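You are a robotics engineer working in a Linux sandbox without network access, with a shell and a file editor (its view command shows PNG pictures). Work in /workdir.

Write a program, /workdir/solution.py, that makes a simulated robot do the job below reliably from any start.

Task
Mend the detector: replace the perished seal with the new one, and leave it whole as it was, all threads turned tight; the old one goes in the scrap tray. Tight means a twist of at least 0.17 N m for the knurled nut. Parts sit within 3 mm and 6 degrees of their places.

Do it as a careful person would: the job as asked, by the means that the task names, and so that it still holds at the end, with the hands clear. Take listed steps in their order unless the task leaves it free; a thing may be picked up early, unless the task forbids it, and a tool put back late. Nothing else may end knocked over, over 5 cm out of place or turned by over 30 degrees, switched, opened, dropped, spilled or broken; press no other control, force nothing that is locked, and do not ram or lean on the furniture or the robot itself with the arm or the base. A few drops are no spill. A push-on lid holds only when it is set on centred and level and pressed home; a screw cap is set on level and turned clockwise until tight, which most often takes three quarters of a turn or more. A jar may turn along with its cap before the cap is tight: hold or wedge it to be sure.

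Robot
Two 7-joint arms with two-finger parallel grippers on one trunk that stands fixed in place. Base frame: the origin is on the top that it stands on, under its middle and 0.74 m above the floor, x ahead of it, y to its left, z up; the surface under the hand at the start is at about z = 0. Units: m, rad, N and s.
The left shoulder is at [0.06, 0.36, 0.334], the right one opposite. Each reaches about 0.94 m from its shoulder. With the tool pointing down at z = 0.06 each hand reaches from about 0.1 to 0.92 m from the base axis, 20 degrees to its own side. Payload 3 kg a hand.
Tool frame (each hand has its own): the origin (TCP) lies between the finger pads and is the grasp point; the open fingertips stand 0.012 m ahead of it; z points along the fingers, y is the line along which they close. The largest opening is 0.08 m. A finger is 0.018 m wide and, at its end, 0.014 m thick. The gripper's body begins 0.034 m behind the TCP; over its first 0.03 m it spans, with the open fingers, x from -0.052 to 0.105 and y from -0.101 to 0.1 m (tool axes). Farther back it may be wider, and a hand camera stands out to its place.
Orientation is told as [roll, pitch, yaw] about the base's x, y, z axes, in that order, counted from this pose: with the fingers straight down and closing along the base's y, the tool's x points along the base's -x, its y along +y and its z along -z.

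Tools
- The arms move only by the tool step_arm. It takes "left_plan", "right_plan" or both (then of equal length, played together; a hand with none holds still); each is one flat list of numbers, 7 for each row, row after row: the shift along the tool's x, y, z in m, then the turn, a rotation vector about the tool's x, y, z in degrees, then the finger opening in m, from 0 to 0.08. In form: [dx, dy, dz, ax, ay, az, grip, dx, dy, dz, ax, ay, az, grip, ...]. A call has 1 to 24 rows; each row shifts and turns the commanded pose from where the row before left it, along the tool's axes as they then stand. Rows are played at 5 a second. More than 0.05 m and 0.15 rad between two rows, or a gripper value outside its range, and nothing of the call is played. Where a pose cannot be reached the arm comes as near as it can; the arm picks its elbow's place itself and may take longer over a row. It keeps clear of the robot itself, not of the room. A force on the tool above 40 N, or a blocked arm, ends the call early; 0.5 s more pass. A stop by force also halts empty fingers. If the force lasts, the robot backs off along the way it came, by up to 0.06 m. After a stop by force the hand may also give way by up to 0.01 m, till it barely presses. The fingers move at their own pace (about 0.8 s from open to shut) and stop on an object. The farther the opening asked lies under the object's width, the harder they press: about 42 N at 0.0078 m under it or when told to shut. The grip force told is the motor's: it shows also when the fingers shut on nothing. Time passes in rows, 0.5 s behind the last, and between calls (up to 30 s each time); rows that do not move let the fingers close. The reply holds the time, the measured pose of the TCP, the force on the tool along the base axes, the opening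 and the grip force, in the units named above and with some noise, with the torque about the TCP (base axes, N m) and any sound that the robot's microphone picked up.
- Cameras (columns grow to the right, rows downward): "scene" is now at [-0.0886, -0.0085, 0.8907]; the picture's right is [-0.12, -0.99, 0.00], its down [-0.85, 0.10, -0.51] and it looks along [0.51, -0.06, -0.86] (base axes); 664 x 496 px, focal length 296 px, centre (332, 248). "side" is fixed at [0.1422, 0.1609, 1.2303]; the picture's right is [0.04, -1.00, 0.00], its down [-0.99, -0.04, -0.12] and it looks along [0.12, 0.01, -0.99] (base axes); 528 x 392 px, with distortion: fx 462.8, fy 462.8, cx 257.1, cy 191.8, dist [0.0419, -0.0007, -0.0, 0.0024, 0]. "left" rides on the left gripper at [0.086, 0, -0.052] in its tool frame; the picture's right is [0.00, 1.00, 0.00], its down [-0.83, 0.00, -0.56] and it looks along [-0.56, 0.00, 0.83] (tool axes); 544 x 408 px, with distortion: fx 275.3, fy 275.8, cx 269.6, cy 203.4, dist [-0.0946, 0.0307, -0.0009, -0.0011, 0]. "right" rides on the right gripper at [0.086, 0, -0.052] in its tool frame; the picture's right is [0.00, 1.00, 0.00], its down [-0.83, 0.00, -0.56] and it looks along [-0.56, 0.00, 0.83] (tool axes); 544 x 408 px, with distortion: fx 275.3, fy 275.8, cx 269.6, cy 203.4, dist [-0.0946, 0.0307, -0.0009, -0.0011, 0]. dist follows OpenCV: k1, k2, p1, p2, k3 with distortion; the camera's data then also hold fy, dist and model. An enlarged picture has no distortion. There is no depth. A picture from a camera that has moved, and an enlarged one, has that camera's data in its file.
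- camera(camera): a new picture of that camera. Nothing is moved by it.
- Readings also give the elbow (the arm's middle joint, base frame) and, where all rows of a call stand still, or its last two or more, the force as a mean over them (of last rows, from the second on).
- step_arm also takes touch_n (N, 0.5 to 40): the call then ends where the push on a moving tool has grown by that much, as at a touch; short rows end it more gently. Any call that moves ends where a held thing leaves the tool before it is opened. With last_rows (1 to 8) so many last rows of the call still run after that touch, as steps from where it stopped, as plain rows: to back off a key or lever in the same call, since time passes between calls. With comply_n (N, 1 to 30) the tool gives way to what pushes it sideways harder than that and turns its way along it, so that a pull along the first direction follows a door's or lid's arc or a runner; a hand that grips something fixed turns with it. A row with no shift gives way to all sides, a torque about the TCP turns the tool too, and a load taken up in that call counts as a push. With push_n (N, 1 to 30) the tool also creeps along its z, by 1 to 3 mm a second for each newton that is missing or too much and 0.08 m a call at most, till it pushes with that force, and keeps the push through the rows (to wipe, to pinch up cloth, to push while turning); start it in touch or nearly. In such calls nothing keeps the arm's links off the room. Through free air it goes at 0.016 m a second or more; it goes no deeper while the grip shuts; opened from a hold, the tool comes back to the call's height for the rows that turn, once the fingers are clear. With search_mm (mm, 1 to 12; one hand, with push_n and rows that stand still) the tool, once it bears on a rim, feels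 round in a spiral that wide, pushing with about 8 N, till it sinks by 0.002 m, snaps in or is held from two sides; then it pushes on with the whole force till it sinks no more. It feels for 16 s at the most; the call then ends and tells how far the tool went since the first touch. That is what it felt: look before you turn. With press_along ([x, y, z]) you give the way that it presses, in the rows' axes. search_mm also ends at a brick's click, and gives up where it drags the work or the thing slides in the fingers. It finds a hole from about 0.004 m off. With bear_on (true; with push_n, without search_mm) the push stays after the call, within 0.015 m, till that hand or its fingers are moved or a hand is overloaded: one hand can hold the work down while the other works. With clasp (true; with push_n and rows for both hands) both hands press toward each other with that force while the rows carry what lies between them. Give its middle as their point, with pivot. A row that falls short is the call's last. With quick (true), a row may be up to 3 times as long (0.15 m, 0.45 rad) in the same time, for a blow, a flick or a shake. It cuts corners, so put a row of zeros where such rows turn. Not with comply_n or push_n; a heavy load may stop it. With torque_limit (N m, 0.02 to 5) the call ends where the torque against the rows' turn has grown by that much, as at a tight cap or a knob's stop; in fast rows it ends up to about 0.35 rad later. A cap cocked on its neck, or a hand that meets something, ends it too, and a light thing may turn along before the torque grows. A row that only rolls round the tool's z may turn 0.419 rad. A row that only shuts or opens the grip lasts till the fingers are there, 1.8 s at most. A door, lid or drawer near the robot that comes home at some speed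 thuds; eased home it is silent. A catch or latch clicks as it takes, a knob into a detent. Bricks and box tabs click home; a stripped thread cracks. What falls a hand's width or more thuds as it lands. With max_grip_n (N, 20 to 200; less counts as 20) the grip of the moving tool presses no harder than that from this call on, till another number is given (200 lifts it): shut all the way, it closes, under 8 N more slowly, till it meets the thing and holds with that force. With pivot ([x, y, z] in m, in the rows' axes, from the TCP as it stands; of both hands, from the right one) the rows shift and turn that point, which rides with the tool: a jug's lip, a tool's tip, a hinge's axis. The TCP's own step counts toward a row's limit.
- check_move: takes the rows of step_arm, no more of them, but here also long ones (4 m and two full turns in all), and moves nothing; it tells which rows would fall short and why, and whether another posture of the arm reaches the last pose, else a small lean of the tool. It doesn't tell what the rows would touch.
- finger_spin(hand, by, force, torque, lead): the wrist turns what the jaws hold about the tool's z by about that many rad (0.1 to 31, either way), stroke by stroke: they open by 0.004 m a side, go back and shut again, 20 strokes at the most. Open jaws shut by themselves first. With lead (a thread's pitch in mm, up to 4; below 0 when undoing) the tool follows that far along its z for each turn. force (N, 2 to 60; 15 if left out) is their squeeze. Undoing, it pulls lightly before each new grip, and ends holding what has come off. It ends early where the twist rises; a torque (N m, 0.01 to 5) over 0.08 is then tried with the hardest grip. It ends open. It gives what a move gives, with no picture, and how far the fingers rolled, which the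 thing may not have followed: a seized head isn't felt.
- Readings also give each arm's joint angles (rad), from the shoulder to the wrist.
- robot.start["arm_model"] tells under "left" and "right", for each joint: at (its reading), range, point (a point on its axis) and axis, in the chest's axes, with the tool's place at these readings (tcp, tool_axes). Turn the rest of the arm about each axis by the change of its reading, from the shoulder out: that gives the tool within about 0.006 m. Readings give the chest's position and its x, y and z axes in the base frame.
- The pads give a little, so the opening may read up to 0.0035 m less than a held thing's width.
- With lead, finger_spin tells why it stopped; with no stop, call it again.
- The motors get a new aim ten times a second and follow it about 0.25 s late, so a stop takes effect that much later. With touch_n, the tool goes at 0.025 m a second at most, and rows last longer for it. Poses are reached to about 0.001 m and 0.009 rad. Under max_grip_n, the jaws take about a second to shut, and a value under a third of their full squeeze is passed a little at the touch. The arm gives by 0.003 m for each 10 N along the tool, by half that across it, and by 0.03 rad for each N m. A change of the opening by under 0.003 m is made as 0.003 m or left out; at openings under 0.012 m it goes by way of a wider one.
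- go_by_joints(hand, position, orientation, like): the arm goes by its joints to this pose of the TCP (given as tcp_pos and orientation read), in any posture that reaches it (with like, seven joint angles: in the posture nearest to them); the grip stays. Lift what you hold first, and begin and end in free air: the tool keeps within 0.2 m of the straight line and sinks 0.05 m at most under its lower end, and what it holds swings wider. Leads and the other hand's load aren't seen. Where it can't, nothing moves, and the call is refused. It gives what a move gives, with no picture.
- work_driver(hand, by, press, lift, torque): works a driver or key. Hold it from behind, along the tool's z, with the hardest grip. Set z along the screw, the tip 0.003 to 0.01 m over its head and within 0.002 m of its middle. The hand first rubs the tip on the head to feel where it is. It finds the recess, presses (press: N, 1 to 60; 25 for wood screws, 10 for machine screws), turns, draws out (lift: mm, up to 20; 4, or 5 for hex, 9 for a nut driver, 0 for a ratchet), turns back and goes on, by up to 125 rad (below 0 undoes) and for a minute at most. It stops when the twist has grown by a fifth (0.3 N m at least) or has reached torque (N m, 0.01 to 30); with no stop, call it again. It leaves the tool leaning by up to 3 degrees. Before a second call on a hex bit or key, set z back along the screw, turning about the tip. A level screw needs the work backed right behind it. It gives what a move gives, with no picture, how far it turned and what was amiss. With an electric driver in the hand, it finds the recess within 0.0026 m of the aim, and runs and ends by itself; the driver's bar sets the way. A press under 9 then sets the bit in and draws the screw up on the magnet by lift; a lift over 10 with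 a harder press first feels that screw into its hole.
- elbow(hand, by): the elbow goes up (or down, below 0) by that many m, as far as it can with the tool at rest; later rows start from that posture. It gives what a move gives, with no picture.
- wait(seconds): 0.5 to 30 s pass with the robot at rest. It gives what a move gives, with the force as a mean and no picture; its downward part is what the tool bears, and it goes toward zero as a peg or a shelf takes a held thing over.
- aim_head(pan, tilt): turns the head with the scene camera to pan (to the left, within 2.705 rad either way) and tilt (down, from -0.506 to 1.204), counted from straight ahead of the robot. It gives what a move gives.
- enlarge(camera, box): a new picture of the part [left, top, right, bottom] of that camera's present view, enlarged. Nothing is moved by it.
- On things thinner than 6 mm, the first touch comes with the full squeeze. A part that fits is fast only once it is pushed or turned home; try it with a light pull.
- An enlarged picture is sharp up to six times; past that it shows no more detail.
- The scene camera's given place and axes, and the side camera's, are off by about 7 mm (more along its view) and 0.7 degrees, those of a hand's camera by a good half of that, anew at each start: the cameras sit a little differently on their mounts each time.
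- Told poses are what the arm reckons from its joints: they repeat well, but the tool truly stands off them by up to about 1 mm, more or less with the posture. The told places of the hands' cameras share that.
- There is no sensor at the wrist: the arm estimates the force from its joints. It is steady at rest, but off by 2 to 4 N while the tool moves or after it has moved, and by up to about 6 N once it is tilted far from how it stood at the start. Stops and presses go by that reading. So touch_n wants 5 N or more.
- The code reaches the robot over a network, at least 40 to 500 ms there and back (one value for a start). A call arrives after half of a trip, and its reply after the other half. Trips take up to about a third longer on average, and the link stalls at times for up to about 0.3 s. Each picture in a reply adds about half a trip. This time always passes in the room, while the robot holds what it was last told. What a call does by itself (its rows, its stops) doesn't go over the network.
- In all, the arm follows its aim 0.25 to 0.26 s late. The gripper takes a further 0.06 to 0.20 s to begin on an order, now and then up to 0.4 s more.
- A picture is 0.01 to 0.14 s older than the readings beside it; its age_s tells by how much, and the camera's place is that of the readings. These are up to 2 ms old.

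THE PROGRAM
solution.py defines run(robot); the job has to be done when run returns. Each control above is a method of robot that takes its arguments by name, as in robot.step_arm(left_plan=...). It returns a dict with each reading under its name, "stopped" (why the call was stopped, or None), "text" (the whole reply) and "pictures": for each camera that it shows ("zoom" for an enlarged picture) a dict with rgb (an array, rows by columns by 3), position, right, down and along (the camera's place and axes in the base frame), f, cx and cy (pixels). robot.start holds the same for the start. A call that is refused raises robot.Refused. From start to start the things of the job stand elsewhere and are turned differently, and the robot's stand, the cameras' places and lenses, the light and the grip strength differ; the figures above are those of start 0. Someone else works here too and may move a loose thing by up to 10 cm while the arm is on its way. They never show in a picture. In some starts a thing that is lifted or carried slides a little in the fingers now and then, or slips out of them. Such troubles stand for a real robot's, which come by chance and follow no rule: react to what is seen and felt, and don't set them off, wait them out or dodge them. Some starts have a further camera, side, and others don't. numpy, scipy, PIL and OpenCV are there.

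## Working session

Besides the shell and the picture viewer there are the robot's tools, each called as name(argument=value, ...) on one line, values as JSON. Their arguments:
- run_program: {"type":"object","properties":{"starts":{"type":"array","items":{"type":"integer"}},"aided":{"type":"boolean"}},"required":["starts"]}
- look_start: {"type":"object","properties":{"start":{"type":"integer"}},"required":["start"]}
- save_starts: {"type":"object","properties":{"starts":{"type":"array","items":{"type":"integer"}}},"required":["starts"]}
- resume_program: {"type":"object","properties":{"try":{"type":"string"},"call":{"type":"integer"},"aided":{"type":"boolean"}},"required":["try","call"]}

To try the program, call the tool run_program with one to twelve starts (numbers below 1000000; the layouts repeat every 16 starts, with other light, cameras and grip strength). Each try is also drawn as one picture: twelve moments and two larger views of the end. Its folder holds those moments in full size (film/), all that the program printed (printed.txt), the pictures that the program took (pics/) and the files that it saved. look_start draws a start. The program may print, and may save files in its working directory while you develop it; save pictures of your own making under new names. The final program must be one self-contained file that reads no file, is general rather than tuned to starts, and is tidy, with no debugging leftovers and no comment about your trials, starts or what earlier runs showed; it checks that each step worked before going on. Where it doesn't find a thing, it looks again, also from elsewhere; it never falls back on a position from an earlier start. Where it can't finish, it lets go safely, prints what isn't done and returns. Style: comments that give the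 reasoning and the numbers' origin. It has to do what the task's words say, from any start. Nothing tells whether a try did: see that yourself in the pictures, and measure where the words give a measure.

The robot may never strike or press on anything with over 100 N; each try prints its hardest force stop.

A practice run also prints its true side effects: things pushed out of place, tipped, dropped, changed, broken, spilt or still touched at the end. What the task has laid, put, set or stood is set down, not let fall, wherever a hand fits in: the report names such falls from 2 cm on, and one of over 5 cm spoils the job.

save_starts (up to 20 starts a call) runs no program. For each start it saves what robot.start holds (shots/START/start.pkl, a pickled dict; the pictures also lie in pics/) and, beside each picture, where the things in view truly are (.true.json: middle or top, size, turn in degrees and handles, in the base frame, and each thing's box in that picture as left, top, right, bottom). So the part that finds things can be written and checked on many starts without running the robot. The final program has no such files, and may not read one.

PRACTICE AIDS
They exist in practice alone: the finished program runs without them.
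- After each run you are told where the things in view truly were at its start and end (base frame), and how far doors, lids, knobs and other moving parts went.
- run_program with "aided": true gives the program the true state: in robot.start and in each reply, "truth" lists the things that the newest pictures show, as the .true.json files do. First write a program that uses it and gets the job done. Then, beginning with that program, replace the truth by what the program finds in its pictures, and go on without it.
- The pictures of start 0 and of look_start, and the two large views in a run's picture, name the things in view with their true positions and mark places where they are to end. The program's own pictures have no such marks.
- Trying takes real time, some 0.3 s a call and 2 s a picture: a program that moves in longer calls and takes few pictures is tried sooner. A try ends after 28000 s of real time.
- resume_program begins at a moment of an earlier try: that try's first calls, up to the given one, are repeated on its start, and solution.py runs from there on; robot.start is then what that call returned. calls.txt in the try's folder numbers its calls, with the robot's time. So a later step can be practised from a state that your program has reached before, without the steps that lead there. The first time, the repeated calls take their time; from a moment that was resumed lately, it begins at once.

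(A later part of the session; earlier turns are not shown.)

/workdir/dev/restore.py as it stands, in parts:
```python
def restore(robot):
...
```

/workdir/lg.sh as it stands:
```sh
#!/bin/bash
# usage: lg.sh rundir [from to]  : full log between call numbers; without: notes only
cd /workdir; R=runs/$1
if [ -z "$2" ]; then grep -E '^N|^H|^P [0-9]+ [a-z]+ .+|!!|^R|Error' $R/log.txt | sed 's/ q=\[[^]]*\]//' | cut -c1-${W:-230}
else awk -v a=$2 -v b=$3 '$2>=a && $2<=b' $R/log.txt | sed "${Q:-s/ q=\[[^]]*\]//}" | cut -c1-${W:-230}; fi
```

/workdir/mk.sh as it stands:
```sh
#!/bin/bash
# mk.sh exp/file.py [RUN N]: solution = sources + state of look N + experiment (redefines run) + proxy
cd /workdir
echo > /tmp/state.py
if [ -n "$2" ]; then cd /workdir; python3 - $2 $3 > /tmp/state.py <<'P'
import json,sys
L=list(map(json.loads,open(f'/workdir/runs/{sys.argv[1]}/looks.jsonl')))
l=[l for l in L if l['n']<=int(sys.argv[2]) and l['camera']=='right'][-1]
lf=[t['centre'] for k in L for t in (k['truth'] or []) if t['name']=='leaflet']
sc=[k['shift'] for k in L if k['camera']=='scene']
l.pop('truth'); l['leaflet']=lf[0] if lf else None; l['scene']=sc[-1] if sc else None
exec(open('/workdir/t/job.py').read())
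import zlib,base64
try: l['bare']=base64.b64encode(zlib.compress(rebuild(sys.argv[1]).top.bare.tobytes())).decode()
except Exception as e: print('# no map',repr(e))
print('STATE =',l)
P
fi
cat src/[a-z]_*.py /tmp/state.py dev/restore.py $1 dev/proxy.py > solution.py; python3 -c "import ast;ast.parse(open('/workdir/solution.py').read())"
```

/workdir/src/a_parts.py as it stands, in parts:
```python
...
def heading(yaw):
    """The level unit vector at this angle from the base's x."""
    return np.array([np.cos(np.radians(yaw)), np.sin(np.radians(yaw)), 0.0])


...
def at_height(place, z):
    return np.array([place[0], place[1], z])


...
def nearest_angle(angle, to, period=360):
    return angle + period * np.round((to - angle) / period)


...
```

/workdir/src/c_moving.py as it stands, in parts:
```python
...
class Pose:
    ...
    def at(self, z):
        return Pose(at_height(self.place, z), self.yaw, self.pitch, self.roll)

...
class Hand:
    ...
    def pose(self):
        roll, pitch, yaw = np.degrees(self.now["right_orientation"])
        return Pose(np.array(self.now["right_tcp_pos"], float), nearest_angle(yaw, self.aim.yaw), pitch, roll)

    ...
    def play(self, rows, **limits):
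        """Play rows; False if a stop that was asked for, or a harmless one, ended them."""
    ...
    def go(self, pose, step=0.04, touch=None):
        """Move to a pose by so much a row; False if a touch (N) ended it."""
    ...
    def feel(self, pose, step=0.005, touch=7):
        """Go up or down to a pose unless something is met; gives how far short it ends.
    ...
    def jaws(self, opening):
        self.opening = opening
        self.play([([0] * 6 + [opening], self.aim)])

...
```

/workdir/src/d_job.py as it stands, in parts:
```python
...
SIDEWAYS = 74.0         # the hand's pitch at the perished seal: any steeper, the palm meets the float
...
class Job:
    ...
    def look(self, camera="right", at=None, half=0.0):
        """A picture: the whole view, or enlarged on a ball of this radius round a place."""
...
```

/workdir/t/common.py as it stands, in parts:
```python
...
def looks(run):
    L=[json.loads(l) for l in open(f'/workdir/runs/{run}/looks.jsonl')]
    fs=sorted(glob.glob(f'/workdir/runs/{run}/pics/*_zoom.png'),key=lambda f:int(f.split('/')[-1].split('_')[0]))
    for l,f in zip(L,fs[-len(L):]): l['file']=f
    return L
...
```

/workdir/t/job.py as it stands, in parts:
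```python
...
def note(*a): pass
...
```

View /tmp/m.png

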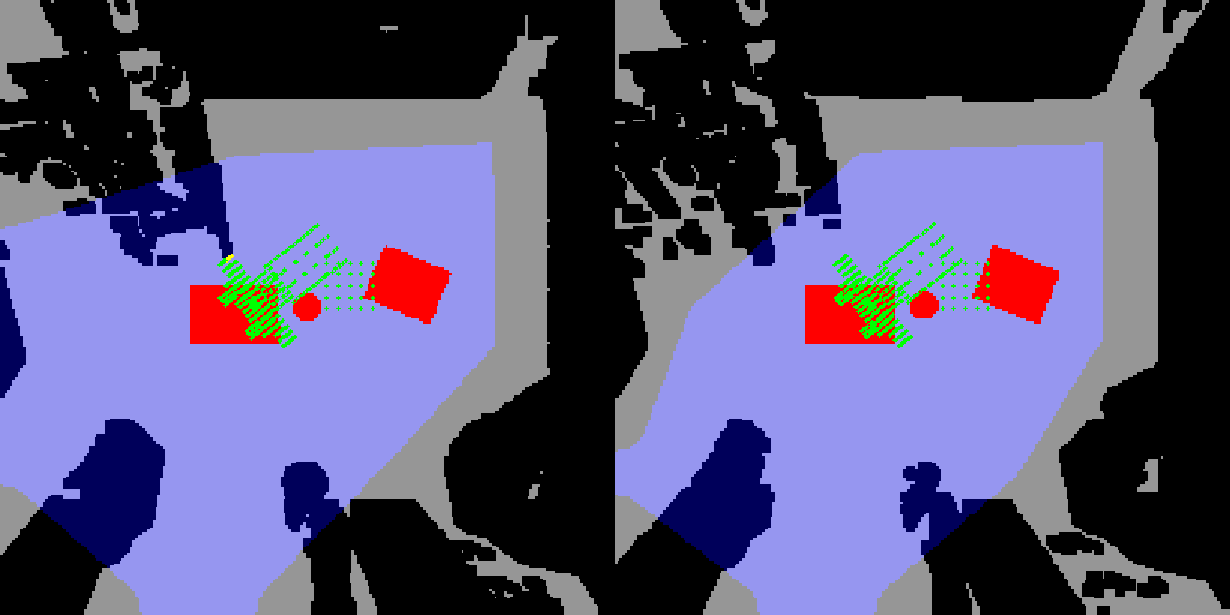

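```bash
cd /workdir; python3 - <<'P'
from PIL import Image
a=Image.open('runs/049_start38/pics/000_scene.png').convert('RGB'); b=Image.open('runs/049_start38/pics/000_side.png').convert('RGB')
c=Image.open('runs/049_start22/pics/000_scene.png').convert('RGB')
o=Image.new('RGB',(664*2+528,496)); o.paste(a,(0,0)); o.paste(b,(664,0)); o.paste(c,(664+528,0)); o.save('/tmp/m.png')
P
ls runs/049_start22/film; python3 - <<'P'
import json
for r in ('049_start22',):
  L=list(map(json.loads,open(f'/workdir/runs/{r}/looks.jsonl')))
  print([t for l in L for t in (l['truth'] or []) if t['name']=='leaflet'][0])
P
```

```text
00_0s.png
01_41s.png
02_67s.png
03_106s.png
04_152s.png
05_216s.png
06_273s.png
07_375s.png
08_524s.png
09_686s.png
10_767s.png
11_887s.png
{'name': 'leaflet', 'centre': [0.502, 0.358, 0.133], 'size': [0.42, 0.193, 0.265], 'yaw': -83.0, 'tilt': 0, 'foot_top_z': [0.0, 0.265]}
```

View /tmp/m.png

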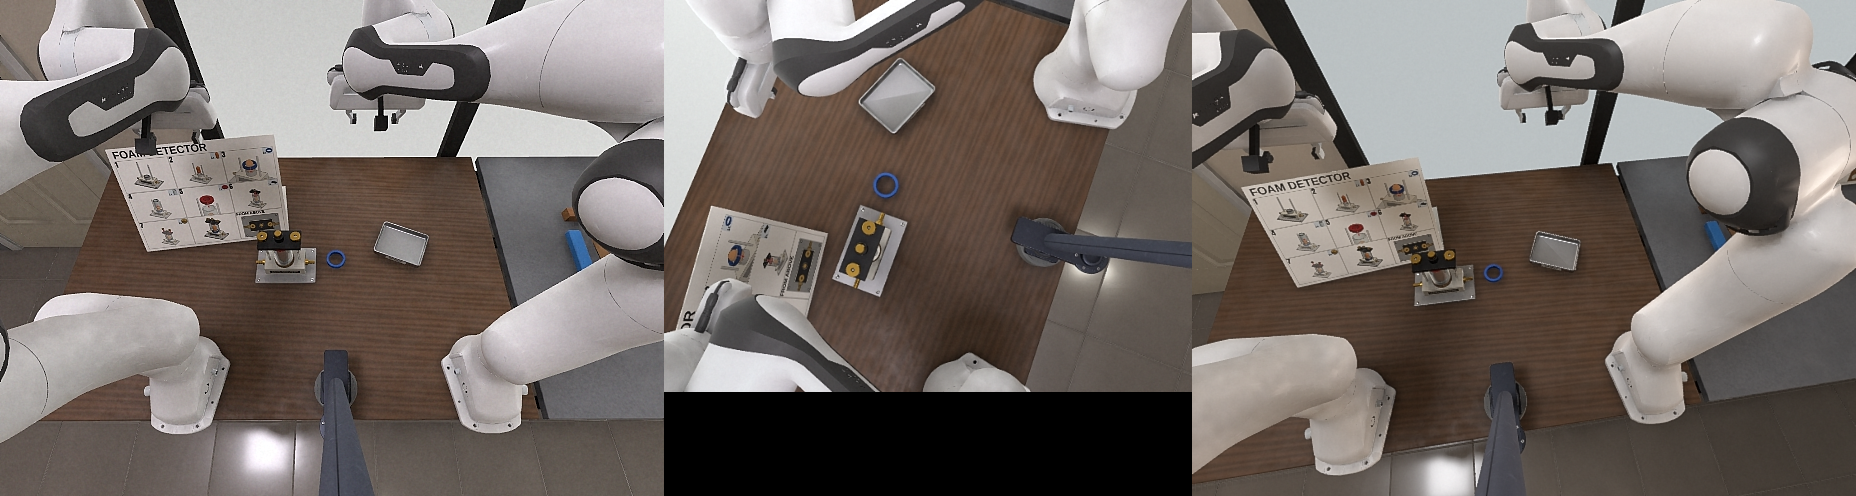

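```bash
cd /workdir; Q='s/xxxx//' W=260 ./lg.sh 049_start38 159 175 | grep -v worth; ls runs | tail -8; for r in 053; do Q='s/xxxx//' W=260 ./lg.sh $(ls runs | grep ^$r | head -1) 159 180 | grep -v worth; done
```

```text
m 160 t=321.8 1 [327.1 132.0 224.8] [-0.1 -0.1 162.1] F[0.8 -0.5 0.4] Mz=0.11 w=67.8 gf=0.1    q=[0.27 0.24 0.82 2.15 -0.24 0.84 -1.59]
N 160 t=321.8 sideways [0.3272 0.1316 0.0552] 232.1
m 161 t=326.2 19 [327.2 132.0 224.4] [-0.8 74.1 -128.6] F[2.0 -1.0 0.0] Mz=0.04 w=67.8 gf=0.1    q=[0.41 0.10 0.69 2.49 -2.85 0.75 -0.23]
m 162 t=327.2 2 [326.8 132.3 194.7] [-0.5 74.0 -128.5] F[2.1 0.0 0.6] Mz=0.08 w=67.8 gf=0.1    q=[0.43 0.20 0.68 2.50 -2.86 0.84 -0.26]
m 163 t=328.1 1 [327.2 131.7 194.6] [-0.7 74.0 -128.7] F[2.2 0.7 -0.5] Mz=0.00 w=67.8 gf=0.2    q=[0.48 0.19 0.62 2.50 -2.86 0.84 -0.24]
m 164 t=333.4 24 [328.2 131.5 74.6] [1.0 73.9 -126.7] F[1.6 -0.2 0.2] Mz=0.08 w=67.8 gf=0.1 {'touch_n': 7}   q=[2.00 0.71 -0.75 2.39 -2.80 0.94 0.38]
m 165 t=336.0 10 [327.4 131.8 55.0] [1.0 73.9 -126.7] F[0.8 -1.0 0.7] Mz=0.09 w=67.8 gf=0.1 {'touch_n': 7}   q=[1.99 0.77 -0.72 2.37 -2.78 0.96 0.41]
m 166 t=337.2 1 [326.9 131.7 55.1] [0.9 73.9 -127.3] F[-0.2 -0.2 0.5] Mz=0.05 w=51.5 gf=35.9    q=[1.99 0.77 -0.72 2.37 -2.77 0.95 0.41]
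m 167 t=339.5 9 [327.4 130.6 90.2] [0.2 74.1 -127.8] F[1.8 0.3 -1.7] Mz=-0.07 w=51.5 gf=36.3 {'touch_n': 15}   q=[2.02 0.66 -0.78 2.41 -2.81 0.92 0.36]
m 168 t=343.0 20 [327.3 131.7 119.7] [-0.2 74.1 -128.2] F[3.1 1.3 -1.2] Mz=-0.07 w=35.8 gf=0.1 {'touch_n': 15} !! stopped in row 15 (right hand): the held thing left the tool; the commanded pose is now the measured one  q=[2.06 0.57 -0.84 2.44 -2.84 0.87 0.32]
N 168 t=343.0 TROUBLE a part has slipped out of the fingers
P 169 right float[335 139 73]t1 old[333 137 74]t18
H 169 perished seal [-41.8 1.3 11.4] tilt 18 w 35.8
m 170 t=344.1 1 [327.5 131.5 119.7] [0.0 74.1 -128.1] F[3.2 1.2 -1.2] Mz=-0.05 w=67.8 gf=0.0    q=[2.06 0.57 -0.84 2.44 -2.84 0.87 0.32]
m 171 t=348.6 20 [328.0 131.5 214.6] [-0.1 74.1 -128.2] F[2.2 -0.6 -1.6] Mz=-0.12 w=67.8 gf=0.1 {'touch_n': 15}   q=[0.96 0.10 0.14 2.49 -2.85 0.76 -0.17]
m 172 t=350.0 4 [327.7 132.0 359.8] [0.0 73.9 -128.1] F[1.9 0.3 0.2] Mz=-0.08 w=67.8 gf=0.0    q=[0.92 -0.18 0.15 2.39 -2.73 0.38 -0.32]
m 173 t=354.6 go_by_joints [349.8 -50.6 360.1] [-0.2 0.0 92.0] F[0.5 0.0 1.8] Mz=0.11 w=67.8 gf=0.1    q=[0.49 -0.42 0.29 2.41 0.13 1.13 -0.90]
N 173 t=354.6 STEP perished seal into the scrap tray
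m 174 t=357.0 5 [335.1 141.2 360.1] [0.0 0.0 90.3] F[0.2 -1.2 1.2] Mz=0.15 w=67.8 gf=0.1    q=[0.57 0.06 0.51 1.93 -0.03 1.16 -0.48]
m 175 t=358.5 5 [334.8 141.1 215.4] [0.0 0.1 90.3] F[-0.1 0.5 1.9] Mz=0.06 w=67.8 gf=0.0    q=[0.59 0.24 0.49 2.11 -0.15 0.82 -0.40]
049_start38
049_start39
049_start40
049_start46
050_start38
051_start38
052_start38
053_start38
m 159 t=513.0 4 [402.1 -188.8 129.6] [0.2 44.9 68.0] F[-1.3 -2.7 2.0] Mz=0.23 w=58.2 gf=0.0    q=[0.28 0.29 0.36 2.30 -0.47 1.33 -0.22]
P 160 right 
N 160 t=513.0 tray [ 0.3986 -0.1961  0.    ] (([ 0.3968 -0.1943  0.    ] 67.81 1))
P 161 right 
N 161 t=513.0 in tray ()
N 161 t=513.0 TROUBLE the perished seal is out of reach
P 162 right 
m 163 t=517.6 18 [402.1 -188.5 214.6] [0.2 44.7 68.0] F[-1.3 -2.1 1.0] Mz=0.12 w=58.2 gf=0.0 {'touch_n': 15}   q=[0.28 0.10 0.38 2.29 -0.39 1.49 -0.34]
m 164 t=519.2 4 [401.7 -188.4 360.0] [0.2 44.7 68.0] F[-2.5 -1.2 1.1] Mz=0.28 w=58.2 gf=0.1    q=[0.28 -0.10 0.38 2.12 -0.34 1.80 -0.50]
m 165 t=520.8 go_by_joints [349.9 -50.3 359.9] [0.1 0.3 92.1] F[0.2 0.5 1.3] Mz=0.07 w=58.2 gf=0.0    q=[0.49 -0.41 0.30 2.41 0.13 1.14 -0.90]
```

```bash
cd /workdir; for r in $(ls runs | grep -E '^0(3[5-9]|4[0-9])_'); do s=${r#*start}; l=$((s%16)); w=$(grep -E ' worth ' runs/$r/log.txt | head -4 | awk '{printf "%s:%.3f ",$5,$6}'); c=$(grep -E ' sideways ' runs/$r/log.txt | head -1 | awk '{print $NF}'); [ -n "$c" ] && echo "L$l $r  $w -> $c"; done | sort -V; ./lg.sh 049_start22 190 200 | grep -v worth
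```

```text
L1 041_start1   -> -52.04
L2 041_start18   -> -52
L2 042_start18  -52:0.060 232:0.063 52:0.041 128:0.161  -> -52
L2 049_start18  -51.9:0.064 232.1:0.005 52.1:0.005 128.1:0.005  -> -51.9
L3 041_start3   -> -51.93
L4 049_start36  -52.11:0.042 231.9:0.089 51.89:0.005 127.9:0.013  -> -52.11
L5 041_start5   -> -52.21
L5 049_start37  -51.93:0.049 232.1:0.000 52.07:0.005 128.1:0.013  -> -51.93
L6 041_start22   -> -51.82
L6 049_start22  -51.83:0.010 232.2:0.068 52.17:0.005 128.2:0.014  -> -51.83
L6 049_start38  -51.89:0.005 232.1:0.073 52.11:0.005 128.1:0.015  -> 232.1
L7 049_start39  -52.11:0.028 231.9:0.040 51.89:0.005 127.9:0.017  -> -52.11
L8 049_start40  -51.96:0.059 232:0.025 52.04:0.011 128:0.005  -> -51.96
L9 041_start25   -> -52.03
L9 043_start25  -52.03:0.034 232:0.021 51.97:0.038 128:0.160  -> -52.03
L9 045_start25  -52.03:0.034 232:0.021 51.97:0.038 128:0.160  -> -52.03
L9 046_start25  -52.03:0.034 232:0.021 51.97:0.038 128:0.160  -> -52.03
L9 047_start25  -52.03:0.034 232:0.005 51.97:0.005 128:0.005  -> -52.03
L9 049_start25  -52.21:0.033 231.8:0.005 51.79:0.005 127.8:0.005  -> -52.21
L10 041_start10   -> -52.25
L10 041_start26   -> -52.11
L10 049_start10  -52.18:0.053 231.8:0.097 51.82:0.005 127.8:0.013  -> -52.18
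L11 041_start11   -> -51.93
L11 049_start11  -52.1:0.051 231.9:0.058 51.9:0.005 127.9:0.005  -> -52.1
L13 041_start13   -> 83
L13 041_start29   -> 82.85
L13 049_start13  262.7:0.007 186.7:0.005 6.701:0.005 82.7:0.070  -> 82.7
L14 049_start46  -52.07:0.044 231.9:0.005 51.93:0.005 127.9:0.005  -> -52.07
L15 041_start15   -> -52.04
m 190 t=406.7 3 [208.6 238.3 225.7] [-0.4 -0.4 91.2] F[0.0 1.1 -1.6] Mz=-0.01 w=68.0 gf=0.2   
m 191 t=409.6 10 [342.5 131.1 224.3] [0.1 -0.1 18.2] F[-1.0 1.1 0.1] Mz=-0.19 w=68.0 gf=0.1   
N 191 t=409.6 sideways [0.3426 0.1305 0.0552] -51.83
m 192 t=414.2 19 [342.5 131.1 224.7] [-0.4 73.9 -52.2] F[0.4 1.4 0.6] Mz=0.10 w=68.0 gf=0.0   
m 193 t=415.5 2 [342.9 131.3 195.1] [-0.2 73.9 -51.9] F[0.1 1.2 0.8] Mz=0.16 w=68.0 gf=0.0   
m 194 t=416.6 1 [342.7 131.1 194.9] [-0.5 73.8 -52.1] F[0.3 1.3 0.8] Mz=0.16 w=68.0 gf=0.0   
m 195 t=422.3 24 [342.9 130.5 74.8] [-0.5 73.9 -52.1] F[0.2 2.2 0.4] Mz=0.11 w=68.0 gf=0.0 {'touch_n': 7}  
m 196 t=425.2 10 [342.9 130.8 54.5] [-0.5 73.8 -52.2] F[-0.4 0.9 1.5] Mz=0.07 w=68.0 gf=0.1 {'touch_n': 7}  
m 197 t=426.7 1 [343.4 130.5 54.8] [-0.5 73.8 -52.1] F[0.9 0.0 1.4] Mz=0.12 w=51.3 gf=40.1   
m 198 t=429.4 9 [342.3 130.4 90.5] [0.6 74.1 -51.2] F[-0.3 2.1 -1.6] Mz=0.27 w=51.3 gf=39.8 {'touch_n': 15}  
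m 199 t=434.3 20 [342.5 130.2 130.3] [0.6 74.1 -51.2] F[0.0 1.3 -2.1] Mz=0.16 w=36.7 gf=2.5 {'touch_n': 15}  
m 200 t=437.1 10 [342.2 130.5 224.7] [0.4 74.1 -51.4] F[0.8 1.1 -1.0] Mz=0.16 w=36.7 gf=3.0   
```

```bash
cd /workdir; for r in $(ls runs | grep -E '^0(4[1-9]|5[0-3])_'); do awk -v r=$r '/ sideways /{f=1} f&&/^m /{ if ($0 ~ /w=5[01]\.[0-9] gf=[2-9][0-9]/) {g=1; last=$0; next} if (g) {print r, $2, $7, $10, $15, $16, $17, $18, $19,$20,$21,$22,$23,$24,$25,$26,$27; g=0; f=0} }' runs/$r/log.txt | cut -c1-150; done
```

```text
041_start1 162 125.5] -52.3] w=36.8 gf=2.7 {'touch_n': 15} q=[0.21 0.55 0.70 2.34 1.51 0.93 0.38]  
041_start10 165 125.5] -52.3] w=36.7 gf=2.4 {'touch_n': 15} q=[-0.08 0.79 0.87 2.15 1.09 0.83 0.61]  
041_start11 165 118.2] -51.8] w=34.7 gf=3.8 {'touch_n': 15} !! stopped in row 15 (right hand): the held
041_start13 169 124.7] 83.5] w=36.6 gf=3.1 {'touch_n': 15} q=[0.81 1.10 0.64 1.25 -0.56 2.29 0.11]  
041_start15 164 125.3] -52.1] w=36.9 gf=2.6 {'touch_n': 15} q=[0.18 0.64 0.59 2.13 1.28 1.01 0.54]  
041_start18 166 120.6] -52.2] w=29.1 gf=10.9 {'touch_n': 15} !! stopped in row 17 (right hand): the held
041_start18 366 118.5] 51.3] w=52.5 gf=35.7 {'touch_n': 7} TOUCH q=[0.76 0.45 0.58 2.16 -0.41 0.64 0.73] 
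041_start22 170 60.8] -49.0] w=66.2 gf=0.1 !! ['the right wrist leant on something, up to 7 N',
041_start22 188 124.8] -51.8] w=35.1 gf=3.0 {'touch_n': 15} !! stopped in row 19 (right hand): the held
041_start25 166 117.2] -51.6] w=34.3 gf=4.5 {'touch_n': 15} !! stopped in row 15 (right hand): the held
041_start25 186 57.7] -54.3] w=48.8 gf=38.5 {'touch_n': 15} TOUCH q=[0.27 0.77 0.78 2.39 1.73 0.75 0.07] 
041_start26 163 124.5] -52.6] w=36.7 gf=2.3 {'touch_n': 15} q=[-0.11 0.82 0.91 2.16 1.07 0.80 0.62]  
041_start29 166 124.8] 82.5] w=36.5 gf=2.6 {'touch_n': 15} q=[0.85 1.08 0.58 1.25 -0.52 2.27 0.09]  
041_start3 163 125.2] -51.9] w=36.7 gf=2.6 {'touch_n': 15} q=[0.01 0.73 0.79 2.14 1.16 0.89 0.58]  
041_start5 163 125.9] -53.1] w=36.5 gf=3.4 {'touch_n': 15} q=[0.33 0.59 0.43 2.13 1.35 1.10 0.52]  
042_start18 76 119.1] 51.0] w=52.5 gf=36.3 {'touch_n': 7} TOUCH q=[0.75 0.46 0.59 2.15 -0.43 0.65 0.75] 
043_start25 27 116.8] -52.7] w=34.7 gf=0.7 {'touch_n': 15} !! stopped in row 14 (right hand): the held
043_start25 270 79.2] 51.0] w=59.7 gf=0.1 q=[0.58 0.51 0.77 2.32 -0.71 0.55 1.03]    
046_start25 30 116.3] -52.0] w=34.7 gf=4.2 {'touch_n': 15} !! stopped in row 14 (right hand): the held
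047_start25 32 116.1] -51.3] w=36.7 gf=10.5 {'touch_n': 15} !! stopped in row 14 (right hand): the held
047_start25 97 69.8] -51.6] w=40.2 gf=26.4 {'touch_n': 15} TOUCH q=[0.49 0.62 0.58 2.41 1.81 0.93 0.11] 
047_start25 129 71.2] -52.3] w=39.8 gf=21.5 {'touch_n': 15} TOUCH q=[0.50 0.61 0.57 2.41 1.80 0.94 0.13] 
047_start25 181 68.8] -52.4] w=40.2 gf=26.7 {'touch_n': 15} TOUCH q=[0.48 0.62 0.59 2.41 1.81 0.92 0.11] 
047_start25 246 68.9] -52.0] w=40.2 gf=15.5 {'touch_n': 15} TOUCH q=[0.49 0.62 0.58 2.41 1.82 0.93 0.10] 
047_start25 280 70.7] -51.4] w=40.2 gf=26.8 {'touch_n': 15} TOUCH q=[0.49 0.61 0.58 2.41 1.82 0.93 0.11] 
049_start10 165 129.6] -51.9] w=36.7 gf=2.5 {'touch_n': 15} q=[-0.16 0.85 0.96 2.16 1.00 0.76 0.66]  
049_start11 165 130.1] -51.9] w=36.7 gf=3.1 {'touch_n': 15} q=[0.19 0.70 0.74 2.12 1.34 0.85 0.53]  
049_start13 175 116.8] 82.2] w=33.9 gf=3.8 {'touch_n': 15} !! stopped in row 14 (right hand): the held
049_start13 248 70.1] 83.8] w=60.5 gf=0.0 q=[0.65 0.36 0.42 2.44 -0.40 0.40 -0.05]    
049_start18 168 130.1] -51.3] w=36.9 gf=2.7 {'touch_n': 15} q=[0.51 0.51 0.57 2.29 1.70 0.93 0.37]  
049_start22 199 130.3] -51.2] w=36.7 gf=2.5 {'touch_n': 15} q=[0.14 0.65 0.64 2.13 1.25 1.00 0.55]  
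049_start25 168 117.5] -52.0] w=35.9 gf=3.8 {'touch_n': 15} !! stopped in row 15 (right hand): the held
049_start36 164 130.4] -52.2] w=36.6 gf=3.2 {'touch_n': 15} q=[0.16 0.64 0.62 2.14 1.27 1.01 0.55]  
049_start37 166 119.7] -51.4] w=34.8 gf=3.9 {'touch_n': 15} !! stopped in row 15 (right hand): the held
049_start38 168 119.7] -128.2] w=35.8 gf=0.1 {'touch_n': 15} !! stopped in row 15 (right hand): the held
049_start39 201 118.6] -52.4] w=35.7 gf=3.2 {'touch_n': 15} !! stopped in row 16 (right hand): the held
049_start40 166 129.8] -52.4] w=36.9 gf=2.8 {'touch_n': 15} q=[0.13 0.74 0.81 2.13 1.30 0.81 0.55]  
049_start46 167 119.6] -51.5] w=34.5 gf=4.0 {'touch_n': 15} !! stopped in row 16 (right hand): the held
053_start38 19 129.0] -128.3] w=28.2 gf=8.9 {'touch_n': 15} q=[2.06 0.54 -0.86 2.45 -2.87 0.86 0.31]  
```

```bash
cd /workdir; ./lg.sh 049_start46 158 172 | grep -v worth; ./lg.sh 049_start13 172 186 | grep -v worth; cat dev/restore.py; grep -n "def \|H " dev/proxy.py | head -30
```

```text
m 158 t=339.0 1 [194.1 179.9 225.6] [-0.1 0.0 18.0] F[-0.3 -0.9 -0.9] Mz=0.04 w=68.3 gf=0.1   
N 158 t=339.0 sideways [0.1934 0.1805 0.0552] -52.07
m 159 t=343.4 19 [193.3 180.0 224.9] [-0.2 74.3 -52.4] F[1.7 -1.5 -3.5] Mz=0.00 w=68.3 gf=0.1   
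m 160 t=344.5 2 [193.5 179.9 195.6] [-0.3 74.3 -52.3] F[1.3 -1.7 -3.6] Mz=0.00 w=68.3 gf=0.0   
m 161 t=345.3 1 [193.5 180.3 195.6] [-0.4 74.2 -52.4] F[1.5 -1.6 -3.5] Mz=0.00 w=68.3 gf=0.1   
m 162 t=350.8 24 [193.6 181.0 79.5] [-0.3 74.2 -52.3] F[0.6 -0.9 -2.9] Mz=0.02 w=68.3 gf=0.1 {'touch_n': 7}  
m 163 t=351.6 1 [193.4 180.7 75.2] [-0.3 74.2 -52.3] F[1.6 -1.9 -1.9] Mz=0.04 w=68.3 gf=0.1 {'touch_n': 7}  
m 164 t=354.3 10 [193.6 181.1 55.3] [-0.4 74.2 -52.4] F[1.6 -1.0 -2.7] Mz=0.15 w=68.3 gf=0.1 {'touch_n': 7}  
m 165 t=355.6 1 [194.0 180.1 55.5] [0.7 74.0 -51.3] F[2.6 -2.0 -2.6] Mz=0.08 w=51.3 gf=35.0   
m 166 t=358.0 9 [193.0 180.8 89.5] [0.6 74.0 -51.5] F[1.7 -0.3 -4.3] Mz=0.07 w=51.3 gf=34.5 {'touch_n': 15}  
m 167 t=361.6 21 [193.2 180.6 119.6] [0.5 74.0 -51.5] F[1.1 -0.9 -4.2] Mz=0.06 w=34.5 gf=4.0 {'touch_n': 15} !! stopped in row 16 (right hand): the held thing left the tool; the commanded pose is now the measured one 
m 168 t=363.5 6 [193.1 180.9 129.9] [0.4 74.0 -51.6] F[1.3 -2.2 -4.4] Mz=-0.15 w=34.5 gf=4.5 {'touch_n': 15}  
m 169 t=366.1 10 [193.8 180.1 225.0] [0.5 74.0 -51.6] F[2.0 -0.8 -4.2] Mz=0.14 w=34.5 gf=3.9   
c 170 right hand would fall short: row 3 (row 3: the arm would meet the robot's body; short by 0.144 m and 0.0 rad; another posture of the arm rea
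m 172 t=370.5 17 [167.0 -161.4 224.9] [0.0 44.8 52.3] F[0.3 2.3 -1.4] Mz=-0.01 w=34.5 gf=3.7   
m 172 t=355.4 10 [267.3 85.5 55.0] [-0.4 74.1 82.3] F[-0.9 0.3 -1.3] Mz=0.20 w=68.0 gf=0.3 {'touch_n': 7}  
m 173 t=356.4 1 [266.9 86.4 55.0] [-0.2 74.1 82.5] F[-1.7 2.3 -1.5] Mz=0.14 w=51.2 gf=42.1   
m 174 t=358.9 9 [267.4 85.7 90.2] [-0.4 74.1 82.3] F[-2.1 0.5 -2.2] Mz=0.31 w=51.2 gf=42.0 {'touch_n': 15}  
m 175 t=362.2 20 [267.6 86.2 116.8] [-0.5 74.1 82.2] F[-2.1 -0.2 -2.3] Mz=0.27 w=33.9 gf=3.8 {'touch_n': 15} !! stopped in row 14 (right hand): the held thing left the tool; the commanded pose is now the measured one 
m 176 t=364.2 7 [267.5 85.9 130.2] [-0.4 74.1 82.2] F[-2.0 0.1 -2.8] Mz=0.35 w=33.9 gf=0.0 {'touch_n': 15}  
N 176 t=364.2 TROUBLE the perished seal has slipped
P 177 right old[267 76 60]t22
H 177 perished seal [-64.8 -0.6 20.3] tilt 22 w 33.9
m 178 t=365.9 1 [267.5 85.9 129.9] [-0.4 74.1 82.2] F[-1.9 0.4 -2.9] Mz=0.33 w=68.0 gf=0.2   
m 179 t=369.9 17 [267.2 85.6 214.7] [-0.4 74.1 82.3] F[-1.5 -0.1 -3.4] Mz=0.18 w=68.0 gf=0.1 {'touch_n': 15}  
m 180 t=371.6 4 [267.6 85.4 360.3] [-0.4 74.0 82.3] F[-1.9 -0.2 -2.2] Mz=0.22 w=68.0 gf=0.2   
m 181 t=374.6 go_by_joints [350.2 -50.4 359.6] [0.0 0.0 91.9] F[0.3 0.3 -2.0] Mz=0.00 w=68.0 gf=0.1   
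N 181 t=374.6 STEP perished seal into the scrap tray
m 182 t=376.5 6 [264.8 75.0 360.6] [-0.1 -0.1 44.8] F[-0.7 -0.8 -0.7] Mz=-0.10 w=68.0 gf=0.0   
m 183 t=378.3 5 [265.6 73.8 214.3] [-0.1 -0.1 44.7] F[-0.2 0.1 -0.3] Mz=0.05 w=68.0 gf=0.1   
P 184 right 
N 184 t=378.3 sits perished seal [4.7294 3.8201 0.    ] 0 0.3715 0.6221
c 185 right hand would fall short: row 6 (row 6: joint 2, 5 at its end (1 is at the shoulder); short by 0.148 m and 0.0 rad; another posture of th

def restore(robot):
    s=STATE
    r=robot.camera(camera='right'); pics=dict(r['pictures']); pics.update(robot.camera(camera='scene')['pictures'])
    w=robot.wait(seconds=0.5)
    robot.start={**robot.start,**w,'pictures':pics}
    job=Job(robot)
    job.mounts['right']=np.array(s['mount']); job.shifts['right']=np.array(s['shift']); job.tables['right']=s['table']
    if s.get('scene'): job.shifts['scene']=np.array(s['scene'])
    th=s['things']; job.set_detector(np.array(th[0][1]),th[0][2])
    job.things=[job.detector,job.head,job.tube,job.old_seal,*job.nuts,job.new_seal,job.tray]
    for t,(n,p,y) in zip(job.things,th): t.place,t.yaw=np.array(p),y
    job.top.bare[:]=True
    if s.get('leaflet'): job.top.bare[np.linalg.norm(job.top.points[...,:2]-np.array(s['leaflet'][:2]),axis=-1)<0.12]=False
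    if s.get('bare'):
        import zlib,base64
        job.top.bare=np.frombuffer(zlib.decompress(base64.b64decode(s['bare'])),bool).reshape(job.top.bare.shape).copy()
    job.top.measure(job.things)
    if s['held']:
        t=min([t for t in job.things if t.name==s['held']],key=lambda t:apart(t.place,job.hand.pose.place))
        job.hold=Hold(t,job.hand.pose,job.hand.width); job.hand.opening=t.kind.shut
    job.kept_free=np.array([[9.,9,9]])
    return job
7:def _f(v,k=1,d=1): return '['+' '.join(f'{x*k:.{d}f}' for x in v)+']'
8:def _s(a):
12:def note(*a): print(f'N {_T[0]} t={_T[1]}',*[_s(x) for x in a],file=_LOG,flush=True)
14:    def __init__(s,r): s._r=r; s.start=r.start; s.Refused=r.Refused; s._last={}
15:    def __getattr__(s,name):
16:        def call(**kw):
44:def _dev_look(self,camera='right',at=None,half=0.0):
54:def run(robot):
```

```bash
cd /workdir; cat > exp/e10.py <<'P'
def run(robot):
    job=restore(robot); hand=job.hand; hand.opening=0.068; hand.soft=True
    place=at_height(job.detector.place-0.012*heading(job.detector.yaw+38),0.0552)
    grasp=Pose(place,nearest_angle(job.detector.yaw+38-180,hand.pose.yaw),SIDEWAYS)
    V=[(49,200,36),(44,200,36),(32,20,32),(36,20,36),(32,200,32),(49,20,34)]*2
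    for ask,mg,after in V:
        note('VARIANT',ask,mg,after)
        try:
            hand.opening=ask/1000
            hand.play([([0]*6+[hand.opening],hand.aim)],max_grip_n=mg)
            if hand.width<0.046:
                note('no ring'); return
            hand.feel(grasp.at(0.09),step=0.004,touch=15)
            with contextlib.suppress(Slipped): hand.feel(grasp.at(0.122),step=0.002,touch=15)
            if after!=ask:
                with contextlib.suppress(Slipped): hand.jaws(after/1000)
            job.look()
            hand.go(grasp.at(0.14),step=0.005)
            job.look()
            note('RESULT',ask,mg,after,hand.width,hand.grips)
            with contextlib.suppress(Slipped): hand.feel(grasp.at(0.09),step=0.004)
        except Trouble as t:
            note('RESULT',ask,mg,after,'LOST',t)
        if hand.width>0.046:
            with contextlib.suppress(Slipped): hand.feel(grasp,step=0.003)
        with contextlib.suppress(Slipped): hand.jaws(0.068)
        hand.feel(grasp,step=0.003)
        job.look()
P
./mk.sh exp/e10.py 049_start46 157
```

```text
(no output)
```

resume_program(try="049_start46", call=164, aided=true)

```text
start 46: the program ran to its end; ended at 419 s after 40 calls; force stops 0; side effects: fob seal old was dropped, not set down; picture: runs/054_start46/film.png
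truly, at the start (base frame, m): seal middle [0.288, 0.078, 0.006], turned 22.0 degrees; sight tube middle [0.185, 0.19, 0.094], turned -90.0 degrees; vent head middle [0.185, 0.19, 0.164], turned -90.0 degrees; knurled nut middle [0.185, 0.231, 0.163], turned -90.0 degrees; knurled nut middle [0.185, 0.149, 0.163], turned -90.0 degrees; perished seal middle [0.185, 0.19, 0.048], turned -90.0 degrees; scrap tray top [0.161, -0.17, 0.004], turned -126.0 degrees; leaflet middle [0.448, 0.422, 0.133], turned -81.0 degrees
truly, at the end (base frame, m): detector float middle [0.185, 0.189, 0.073], turned -89.0 degrees; seal middle [0.288, 0.078, 0.006], turned 22.0 degrees; sight tube middle [0.359, -0.087, 0.04], turned -80.0 degrees; top gasket middle [0.359, -0.087, 0.082], turned -80.0 degrees; vent head middle [0.435, -0.009, 0.021], turned -92.0 degrees; knurled nut middle [0.21, -0.01, 0.008], turned 82.0 degrees; knurled nut middle [0.185, 0.04, 0.008], turned 56.0 degrees; perished seal middle [0.096, 0.127, 0.006], turned -59.0 degrees; scrap tray top [0.161, -0.17, 0.004], turned -126.0 degrees; leaflet middle [0.448, 0.422, 0.133], turned -81.0 degrees; scrap tray middle [0.161, -0.17, 0.011], turned -126.0 degrees; door lever middle [0.672, 1.062, 0.281], turned to -0.0 degrees (shut 0.0, open 40.0)
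truly, parts that move: door lever turns from 0 (shut) to 40 (open) degrees: -0 at the start, -0 to -0 on the way, -0 at the end
```

```bash
cd /workdir; ./lg.sh 054_start46 0 100 | cut -c1-190
```

```text
P 1 right float[185 190 73] seal[288 78 6] tube[359 -87 40] head[435 -9 21]y-92 nut[210 -10 8] nut[185 40 8] old[185 190 48] tray[161 -170 4]y-126 tray[161 -170 11]y-126
P 2 scene gasket[359 -87 82] lever[672 1062 281]
m 3 t=356.0 wait [193.8 180.8 55.6] [-0.4 74.2 -52.4] F[1.6 -1.0 -2.7] Mz=0.14 w=68.3 gf=0.0 {'seconds': 0.5}  
N 3 t=356.0 VARIANT 49 200 36
m 4 t=357.3 1 [194.2 180.4 55.6] [-0.4 74.1 -52.5] F[1.9 -1.1 -2.5] Mz=0.10 w=51.6 gf=16.3 {'max_grip_n': 200}  
m 5 t=359.8 9 [192.6 180.5 89.6] [0.9 73.9 -51.2] F[1.4 -2.2 -4.9] Mz=-0.19 w=51.6 gf=16.5 {'touch_n': 15}  
m 6 t=363.1 17 [192.9 180.5 115.5] [0.8 73.9 -51.3] F[2.4 -2.1 -3.7] Mz=-0.01 w=47.0 gf=0.1 {'touch_n': 15} !! stopped in row 15 (right hand): the held thing left the tool; the commanded pos
m 7 t=364.3 1 [193.0 180.4 115.6] [0.8 73.9 -51.2] F[2.4 -2.2 -3.7] Mz=-0.01 w=36.0 gf=0.1   
P 8 right old[183 193 86]t46
m 9 t=366.2 5 [193.8 180.4 140.1] [0.9 73.9 -51.2] F[1.0 -0.8 -4.0] Mz=0.05 w=36.0 gf=0.0   
P 10 right 
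N 10 t=366.2 RESULT 49 200 36 0.036 False
m 11 t=368.9 13 [193.3 180.4 114.4] [0.8 73.9 -51.3] F[1.4 0.0 -3.2] Mz=0.05 w=36.0 gf=0.0 {'touch_n': 7} TOUCH 
m 12 t=370.3 13 [193.5 180.7 113.5] [-0.5 74.2 -52.5] F[1.6 -1.2 -2.2] Mz=0.05 w=36.0 gf=0.7 {'touch_n': 7} TOUCH 
m 13 t=371.5 1 [193.5 180.7 113.4] [-0.5 74.2 -52.5] F[1.4 -1.1 -3.2] Mz=0.06 w=68.0 gf=0.0   
m 14 t=376.2 20 [193.1 180.1 55.1] [1.0 73.9 -51.1] F[2.0 -1.1 -1.3] Mz=0.16 w=68.0 gf=0.1 {'touch_n': 7}  
P 15 right old[187 188 60]t23
N 15 t=376.2 VARIANT 44 200 36
m 16 t=377.6 1 [193.4 180.1 55.2] [1.0 73.9 -51.1] F[2.9 -0.3 -1.9] Mz=0.09 w=52.0 gf=28.2 {'max_grip_n': 200}  
m 17 t=380.1 9 [193.2 180.3 89.7] [1.0 73.9 -51.1] F[1.5 -0.8 -3.2] Mz=-0.06 w=52.0 gf=27.4 {'touch_n': 15}  
m 18 t=382.4 17 [193.6 180.3 107.2] [-0.5 74.1 -52.6] F[2.0 -1.7 -4.4] Mz=-0.05 w=43.5 gf=0.0 {'touch_n': 15} !! stopped in row 9 (right hand): the held thing left the tool; the commanded po
m 19 t=383.5 1 [193.6 180.4 107.2] [-0.7 74.0 -52.8] F[1.6 -1.8 -3.9] Mz=0.00 w=35.5 gf=0.1   
P 20 right float[185 189 73] old[182 191 61]t23
m 21 t=385.8 7 [193.6 180.1 139.9] [-0.6 74.0 -52.7] F[2.1 -1.3 -3.8] Mz=0.01 w=35.5 gf=0.1   
P 22 right 
N 22 t=385.8 RESULT 44 200 36 0.0355 False
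m 23 t=389.3 13 [194.1 180.4 89.5] [-0.7 74.0 -52.8] F[2.1 -1.9 -2.3] Mz=0.07 w=35.5 gf=0.1 {'touch_n': 7}  
m 24 t=390.5 1 [193.6 180.4 89.6] [-0.7 74.0 -52.7] F[1.0 -2.0 -2.6] Mz=0.09 w=67.5 gf=0.1   
m 25 t=393.6 12 [193.4 180.8 55.3] [-0.6 74.0 -52.7] F[1.2 -1.4 -2.6] Mz=0.05 w=67.5 gf=0.0 {'touch_n': 7}  
P 26 right 
N 26 t=393.6 VARIANT 32 20 32
m 27 t=395.5 1 [192.3 180.6 55.9] [0.1 73.9 -51.8] F[-1.4 -1.9 -2.6] Mz=0.07 w=53.1 gf=20.6 {'max_grip_n': 20}  
m 28 t=397.9 9 [194.1 180.4 90.1] [0.1 73.9 -51.8] F[1.0 -1.5 -3.7] Mz=-0.07 w=53.1 gf=20.6 {'touch_n': 15}  
m 29 t=401.3 16 [191.6 178.5 113.9] [0.7 73.9 -51.3] F[1.5 -1.0 -4.1] Mz=0.07 w=34.9 gf=10.5 {'touch_n': 15} !! stopped in row 13 (right hand): the held thing left the tool; the commanded po
m 30 t=403.9 5 [192.1 180.1 121.8] [-0.3 74.0 -52.3] F[0.9 -1.7 -3.5] Mz=0.00 w=31.0 gf=0.8 {'touch_n': 15} !! stopped in row 5 (right hand): the held thing left the tool; the commanded pose
P 31 right old[102 129 23]t138
m 32 t=405.6 4 [193.3 179.9 139.4] [0.1 74.0 -52.0] F[-1.1 -7.7 -6.0] Mz=-0.26 w=31.6 gf=2.8   
P 33 right old[96 127 6]t180
N 33 t=405.6 RESULT 32 20 32 0.0316 True
m 34 t=407.1 13 [193.6 179.7 138.6] [-0.1 74.0 -52.0] F[-0.9 -4.1 -3.8] Mz=-0.11 w=31.4 gf=1.9 {'touch_n': 7} TOUCH 
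m 35 t=408.3 24 [194.1 179.4 138.3] [-0.1 74.0 -52.0] F[0.8 -5.9 -5.0] Mz=0.18 w=31.4 gf=1.2 {'touch_n': 7} TOUCH 
m 36 t=410.0 1 [194.2 179.3 138.3] [-0.2 74.0 -52.1] F[1.0 -1.3 -3.8] Mz=0.15 w=68.1 gf=0.1   
m 37 t=415.4 24 [193.2 181.7 66.9] [-0.1 74.0 -52.0] F[0.3 -1.4 -1.9] Mz=0.03 w=68.1 gf=0.0 {'touch_n': 7}  
m 38 t=416.9 4 [193.2 181.9 55.2] [-0.2 74.0 -52.1] F[1.7 -1.9 -3.0] Mz=0.16 w=68.1 gf=0.0 {'touch_n': 7}  
P 39 right 
N 39 t=416.9 VARIANT 36 20 36
m 40 t=419.4 1 [192.7 181.4 55.4] [-0.5 74.0 -52.8] F[-0.1 -1.8 -2.4] Mz=0.29 w=40.4 gf=17.4 {'max_grip_n': 20}  
N 40 t=419.4 no ring
```

```bash
cd /workdir; cat > exp/e10.py <<'P'
def run(robot):
    job=restore(robot); hand=job.hand; hand.opening=0.068; hand.soft=True
    def P(a,s,z):
        way=job.detector.yaw+180+a
        return Pose(at_height(job.detector.place-s*heading(way),z),nearest_angle(way-180,hand.pose.yaw),SIDEWAYS)
    lift=P(38,0.012,0.0552)
    V=[(47,0.008,36)]*4+[(49,0.007,36)]*3+[(47,0.008,36)]
    hand.feel(lift.at(0.075))
    for a,s,ask in V:
        note('VARIANT',a,s,ask)
        grasp=P(a,s,0.0552)
        hand.go(grasp.at(0.075),step=0.002,touch=7)
        hand.feel(grasp,step=0.002)
        try:
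            hand.jaws(ask/1000)
            if hand.width<0.046:
                note('no ring'); return
            hand.feel(grasp.at(0.075),step=0.004,touch=15)
            hand.feel(lift.at(0.09),step=0.004,touch=15)
            job.look()
            with contextlib.suppress(Slipped): hand.feel(lift.at(0.13),step=0.002,touch=15)
            job.look()
            hand.go(lift.at(0.15),step=0.01)
            job.look()
            note('RESULT',a,s,ask,hand.width,hand.grips)
            with contextlib.suppress(Slipped): hand.feel(lift.at(0.09),step=0.004)
        except Trouble as t:
            note('RESULT',a,s,ask,'LOST',t)
        with contextlib.suppress(Slipped): hand.feel(grasp.at(0.075),step=0.003)
        with contextlib.suppress(Slipped): hand.feel(grasp.at(0.058),step=0.003)
        with contextlib.suppress(Slipped): hand.jaws(0.068)
        job.look()
P
./mk.sh exp/e10.py 049_start46 157
```

```text
(no output)
```

resume_program(try="049_start46", call=164, aided=true)

```text
start 46: the program crashed; ended at 362 s after 7 calls; force stops 1, the hardest at 40 N; side effects: fob seal old is still touched; picture: runs/055_start46/film.png
truly, at the start (base frame, m): seal middle [0.288, 0.078, 0.006], turned 22.0 degrees; sight tube middle [0.185, 0.19, 0.094], turned -90.0 degrees; vent head middle [0.185, 0.19, 0.164], turned -90.0 degrees; knurled nut middle [0.185, 0.231, 0.163], turned -90.0 degrees; knurled nut middle [0.185, 0.149, 0.163], turned -90.0 degrees; perished seal middle [0.185, 0.19, 0.048], turned -90.0 degrees; scrap tray top [0.161, -0.17, 0.004], turned -126.0 degrees; leaflet middle [0.448, 0.422, 0.133], turned -81.0 degrees
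truly, at the end (base frame, m): detector float middle [0.185, 0.19, 0.073], turned -90.0 degrees; sight tube middle [0.359, -0.087, 0.04], turned -80.0 degrees; top gasket middle [0.359, -0.087, 0.082], turned -80.0 degrees; vent head middle [0.435, -0.009, 0.021], turned -92.0 degrees; knurled nut middle [0.21, -0.01, 0.008], turned 82.0 degrees; knurled nut middle [0.185, 0.04, 0.008], turned 56.0 degrees; perished seal middle [0.186, 0.19, 0.048], turned -91.0 degrees; scrap tray top [0.161, -0.17, 0.004], turned -126.0 degrees; leaflet middle [0.448, 0.422, 0.133], turned -81.0 degrees; scrap tray middle [0.161, -0.17, 0.011], turned -126.0 degrees; door lever middle [0.672, 1.062, 0.281], turned to -0.0 degrees (shut 0.0, open 40.0)
truly, parts that move: door lever turns from 0 (shut) to 40 (open) degrees: -0 at the start, -0 to -0 on the way, -0 at the end
Traceback (most recent call last):
  File "solution.py", line 1724, in run
    try: _run(_Proxy(robot))
         ~~~~^^^^^^^^^^^^^^^
  File "solution.py", line 1650, in run
    hand.feel(grasp,step=0.002)
    ~~~~~~~~~^^^^^^^^^^^^^^^^^^
  File "solution.py", line 583, in feel
    while not self.go(pose, step=step, touch=touch):
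              ~~~~~~~^^^^^^^^^^^^^^^^^^^^^^^^^^^^^^
  File "solution.py", line 565, in go
    if self.play(self.rows([pose], step, 8.0), **({"touch_n": touch} if touch else {})):
       ~~~~~~~~~^^^^^^^^^^^^^^^^^^^^^^^^^^^^^^^^^^^^^^^^^^^^^^^^^^^^^^^^^^^^^^^^^^^^^^^
  File "solution.py", line 554, in play
    raise Trouble(stopped) if stopped else OutOfReach("a pose was out of reach")
<run_path>.Trouble: stopped in row 2 (right hand): the force on the tool passed its limit at 40 N (the readings are from after the stop); the commanded pose is now the measured one
```

```bash
cd /workdir; ./lg.sh 055_start46 0 200 | cut -c1-170
```

```text
P 1 right float[185 190 73] tube[359 -87 40] gasket[359 -87 82] head[435 -9 21]y-92 nut[210 -10 8] nut[185 40 8] old[185 190 48] tray[161 -170 4]y-126 tray[161 -170 11]y-
P 2 scene 
m 3 t=356.0 wait [193.8 180.8 55.6] [-0.4 74.2 -52.4] F[1.6 -1.0 -2.7] Mz=0.14 w=68.3 gf=0.0 {'seconds': 0.5}  
m 4 t=358.2 23 [194.8 179.6 58.0] [0.8 74.3 -68.5] F[3.7 -1.1 -4.8] Mz=0.49 w=68.3 gf=0.1 {'touch_n': 7} TOUCH 
m 5 t=359.3 21 [195.5 179.3 56.9] [1.0 73.9 -70.8] F[1.0 -2.1 -3.3] Mz=0.01 w=68.3 gf=0.0 {'touch_n': 7} TOUCH 
N 5 t=359.3 VARIANT 47 0.008 36
m 6 t=360.4 20 [196.4 178.7 57.2] [1.0 73.9 -74.3] F[0.9 -2.3 -3.7] Mz=0.12 w=68.3 gf=0.1 {'touch_n': 7} TOUCH 
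m 7 t=361.5 19 [197.9 177.9 56.7] [0.4 73.7 -79.3] F[0.6 -1.1 -3.4] Mz=0.05 w=68.4 gf=0.5 {'touch_n': 7} !! stopped in row 2 (right hand): the force on the tool passed it
```

```bash
cd /workdir; sed -i 's/way=job.detector.yaw+180+a/way=nearest_angle(job.detector.yaw,90,180)+a/' exp/e10.py; ./mk.sh exp/e10.py 049_start46 157
```

```text
(no output)
```

resume_program(try="049_start46", call=164, aided=true)

```text
start 46: the program ran to its end; ended at 569 s after 143 calls; force stops 0; side effects: none; picture: runs/056_start46/film.png
truly, at the start (base frame, m): seal middle [0.288, 0.078, 0.006], turned 22.0 degrees; sight tube middle [0.185, 0.19, 0.094], turned -90.0 degrees; vent head middle [0.185, 0.19, 0.164], turned -90.0 degrees; knurled nut middle [0.185, 0.231, 0.163], turned -90.0 degrees; knurled nut middle [0.185, 0.149, 0.163], turned -90.0 degrees; perished seal middle [0.185, 0.19, 0.048], turned -90.0 degrees; scrap tray top [0.161, -0.17, 0.004], turned -126.0 degrees; leaflet middle [0.448, 0.422, 0.133], turned -81.0 degrees
truly, at the end (base frame, m): detector float middle [0.186, 0.19, 0.073], turned -91.0 degrees; sight tube middle [0.359, -0.087, 0.04], turned -80.0 degrees; top gasket middle [0.359, -0.087, 0.082], turned -80.0 degrees; vent head middle [0.435, -0.009, 0.021], turned -92.0 degrees; knurled nut middle [0.21, -0.01, 0.008], turned 82.0 degrees; knurled nut middle [0.185, 0.04, 0.008], turned 56.0 degrees; perished seal middle [0.184, 0.191, 0.06], turned -89.0 degrees; scrap tray top [0.161, -0.17, 0.004], turned -126.0 degrees; leaflet middle [0.448, 0.422, 0.133], turned -81.0 degrees; scrap tray middle [0.161, -0.17, 0.011], turned -126.0 degrees; door lever middle [0.672, 1.062, 0.281], turned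 to -0.0 degrees (shut 0.0, open 40.0)
truly, parts that move: door lever turns from 0 (shut) to 40 (open) degrees: -0 at the start, -0 to -0 on the way, -0 at the end
```

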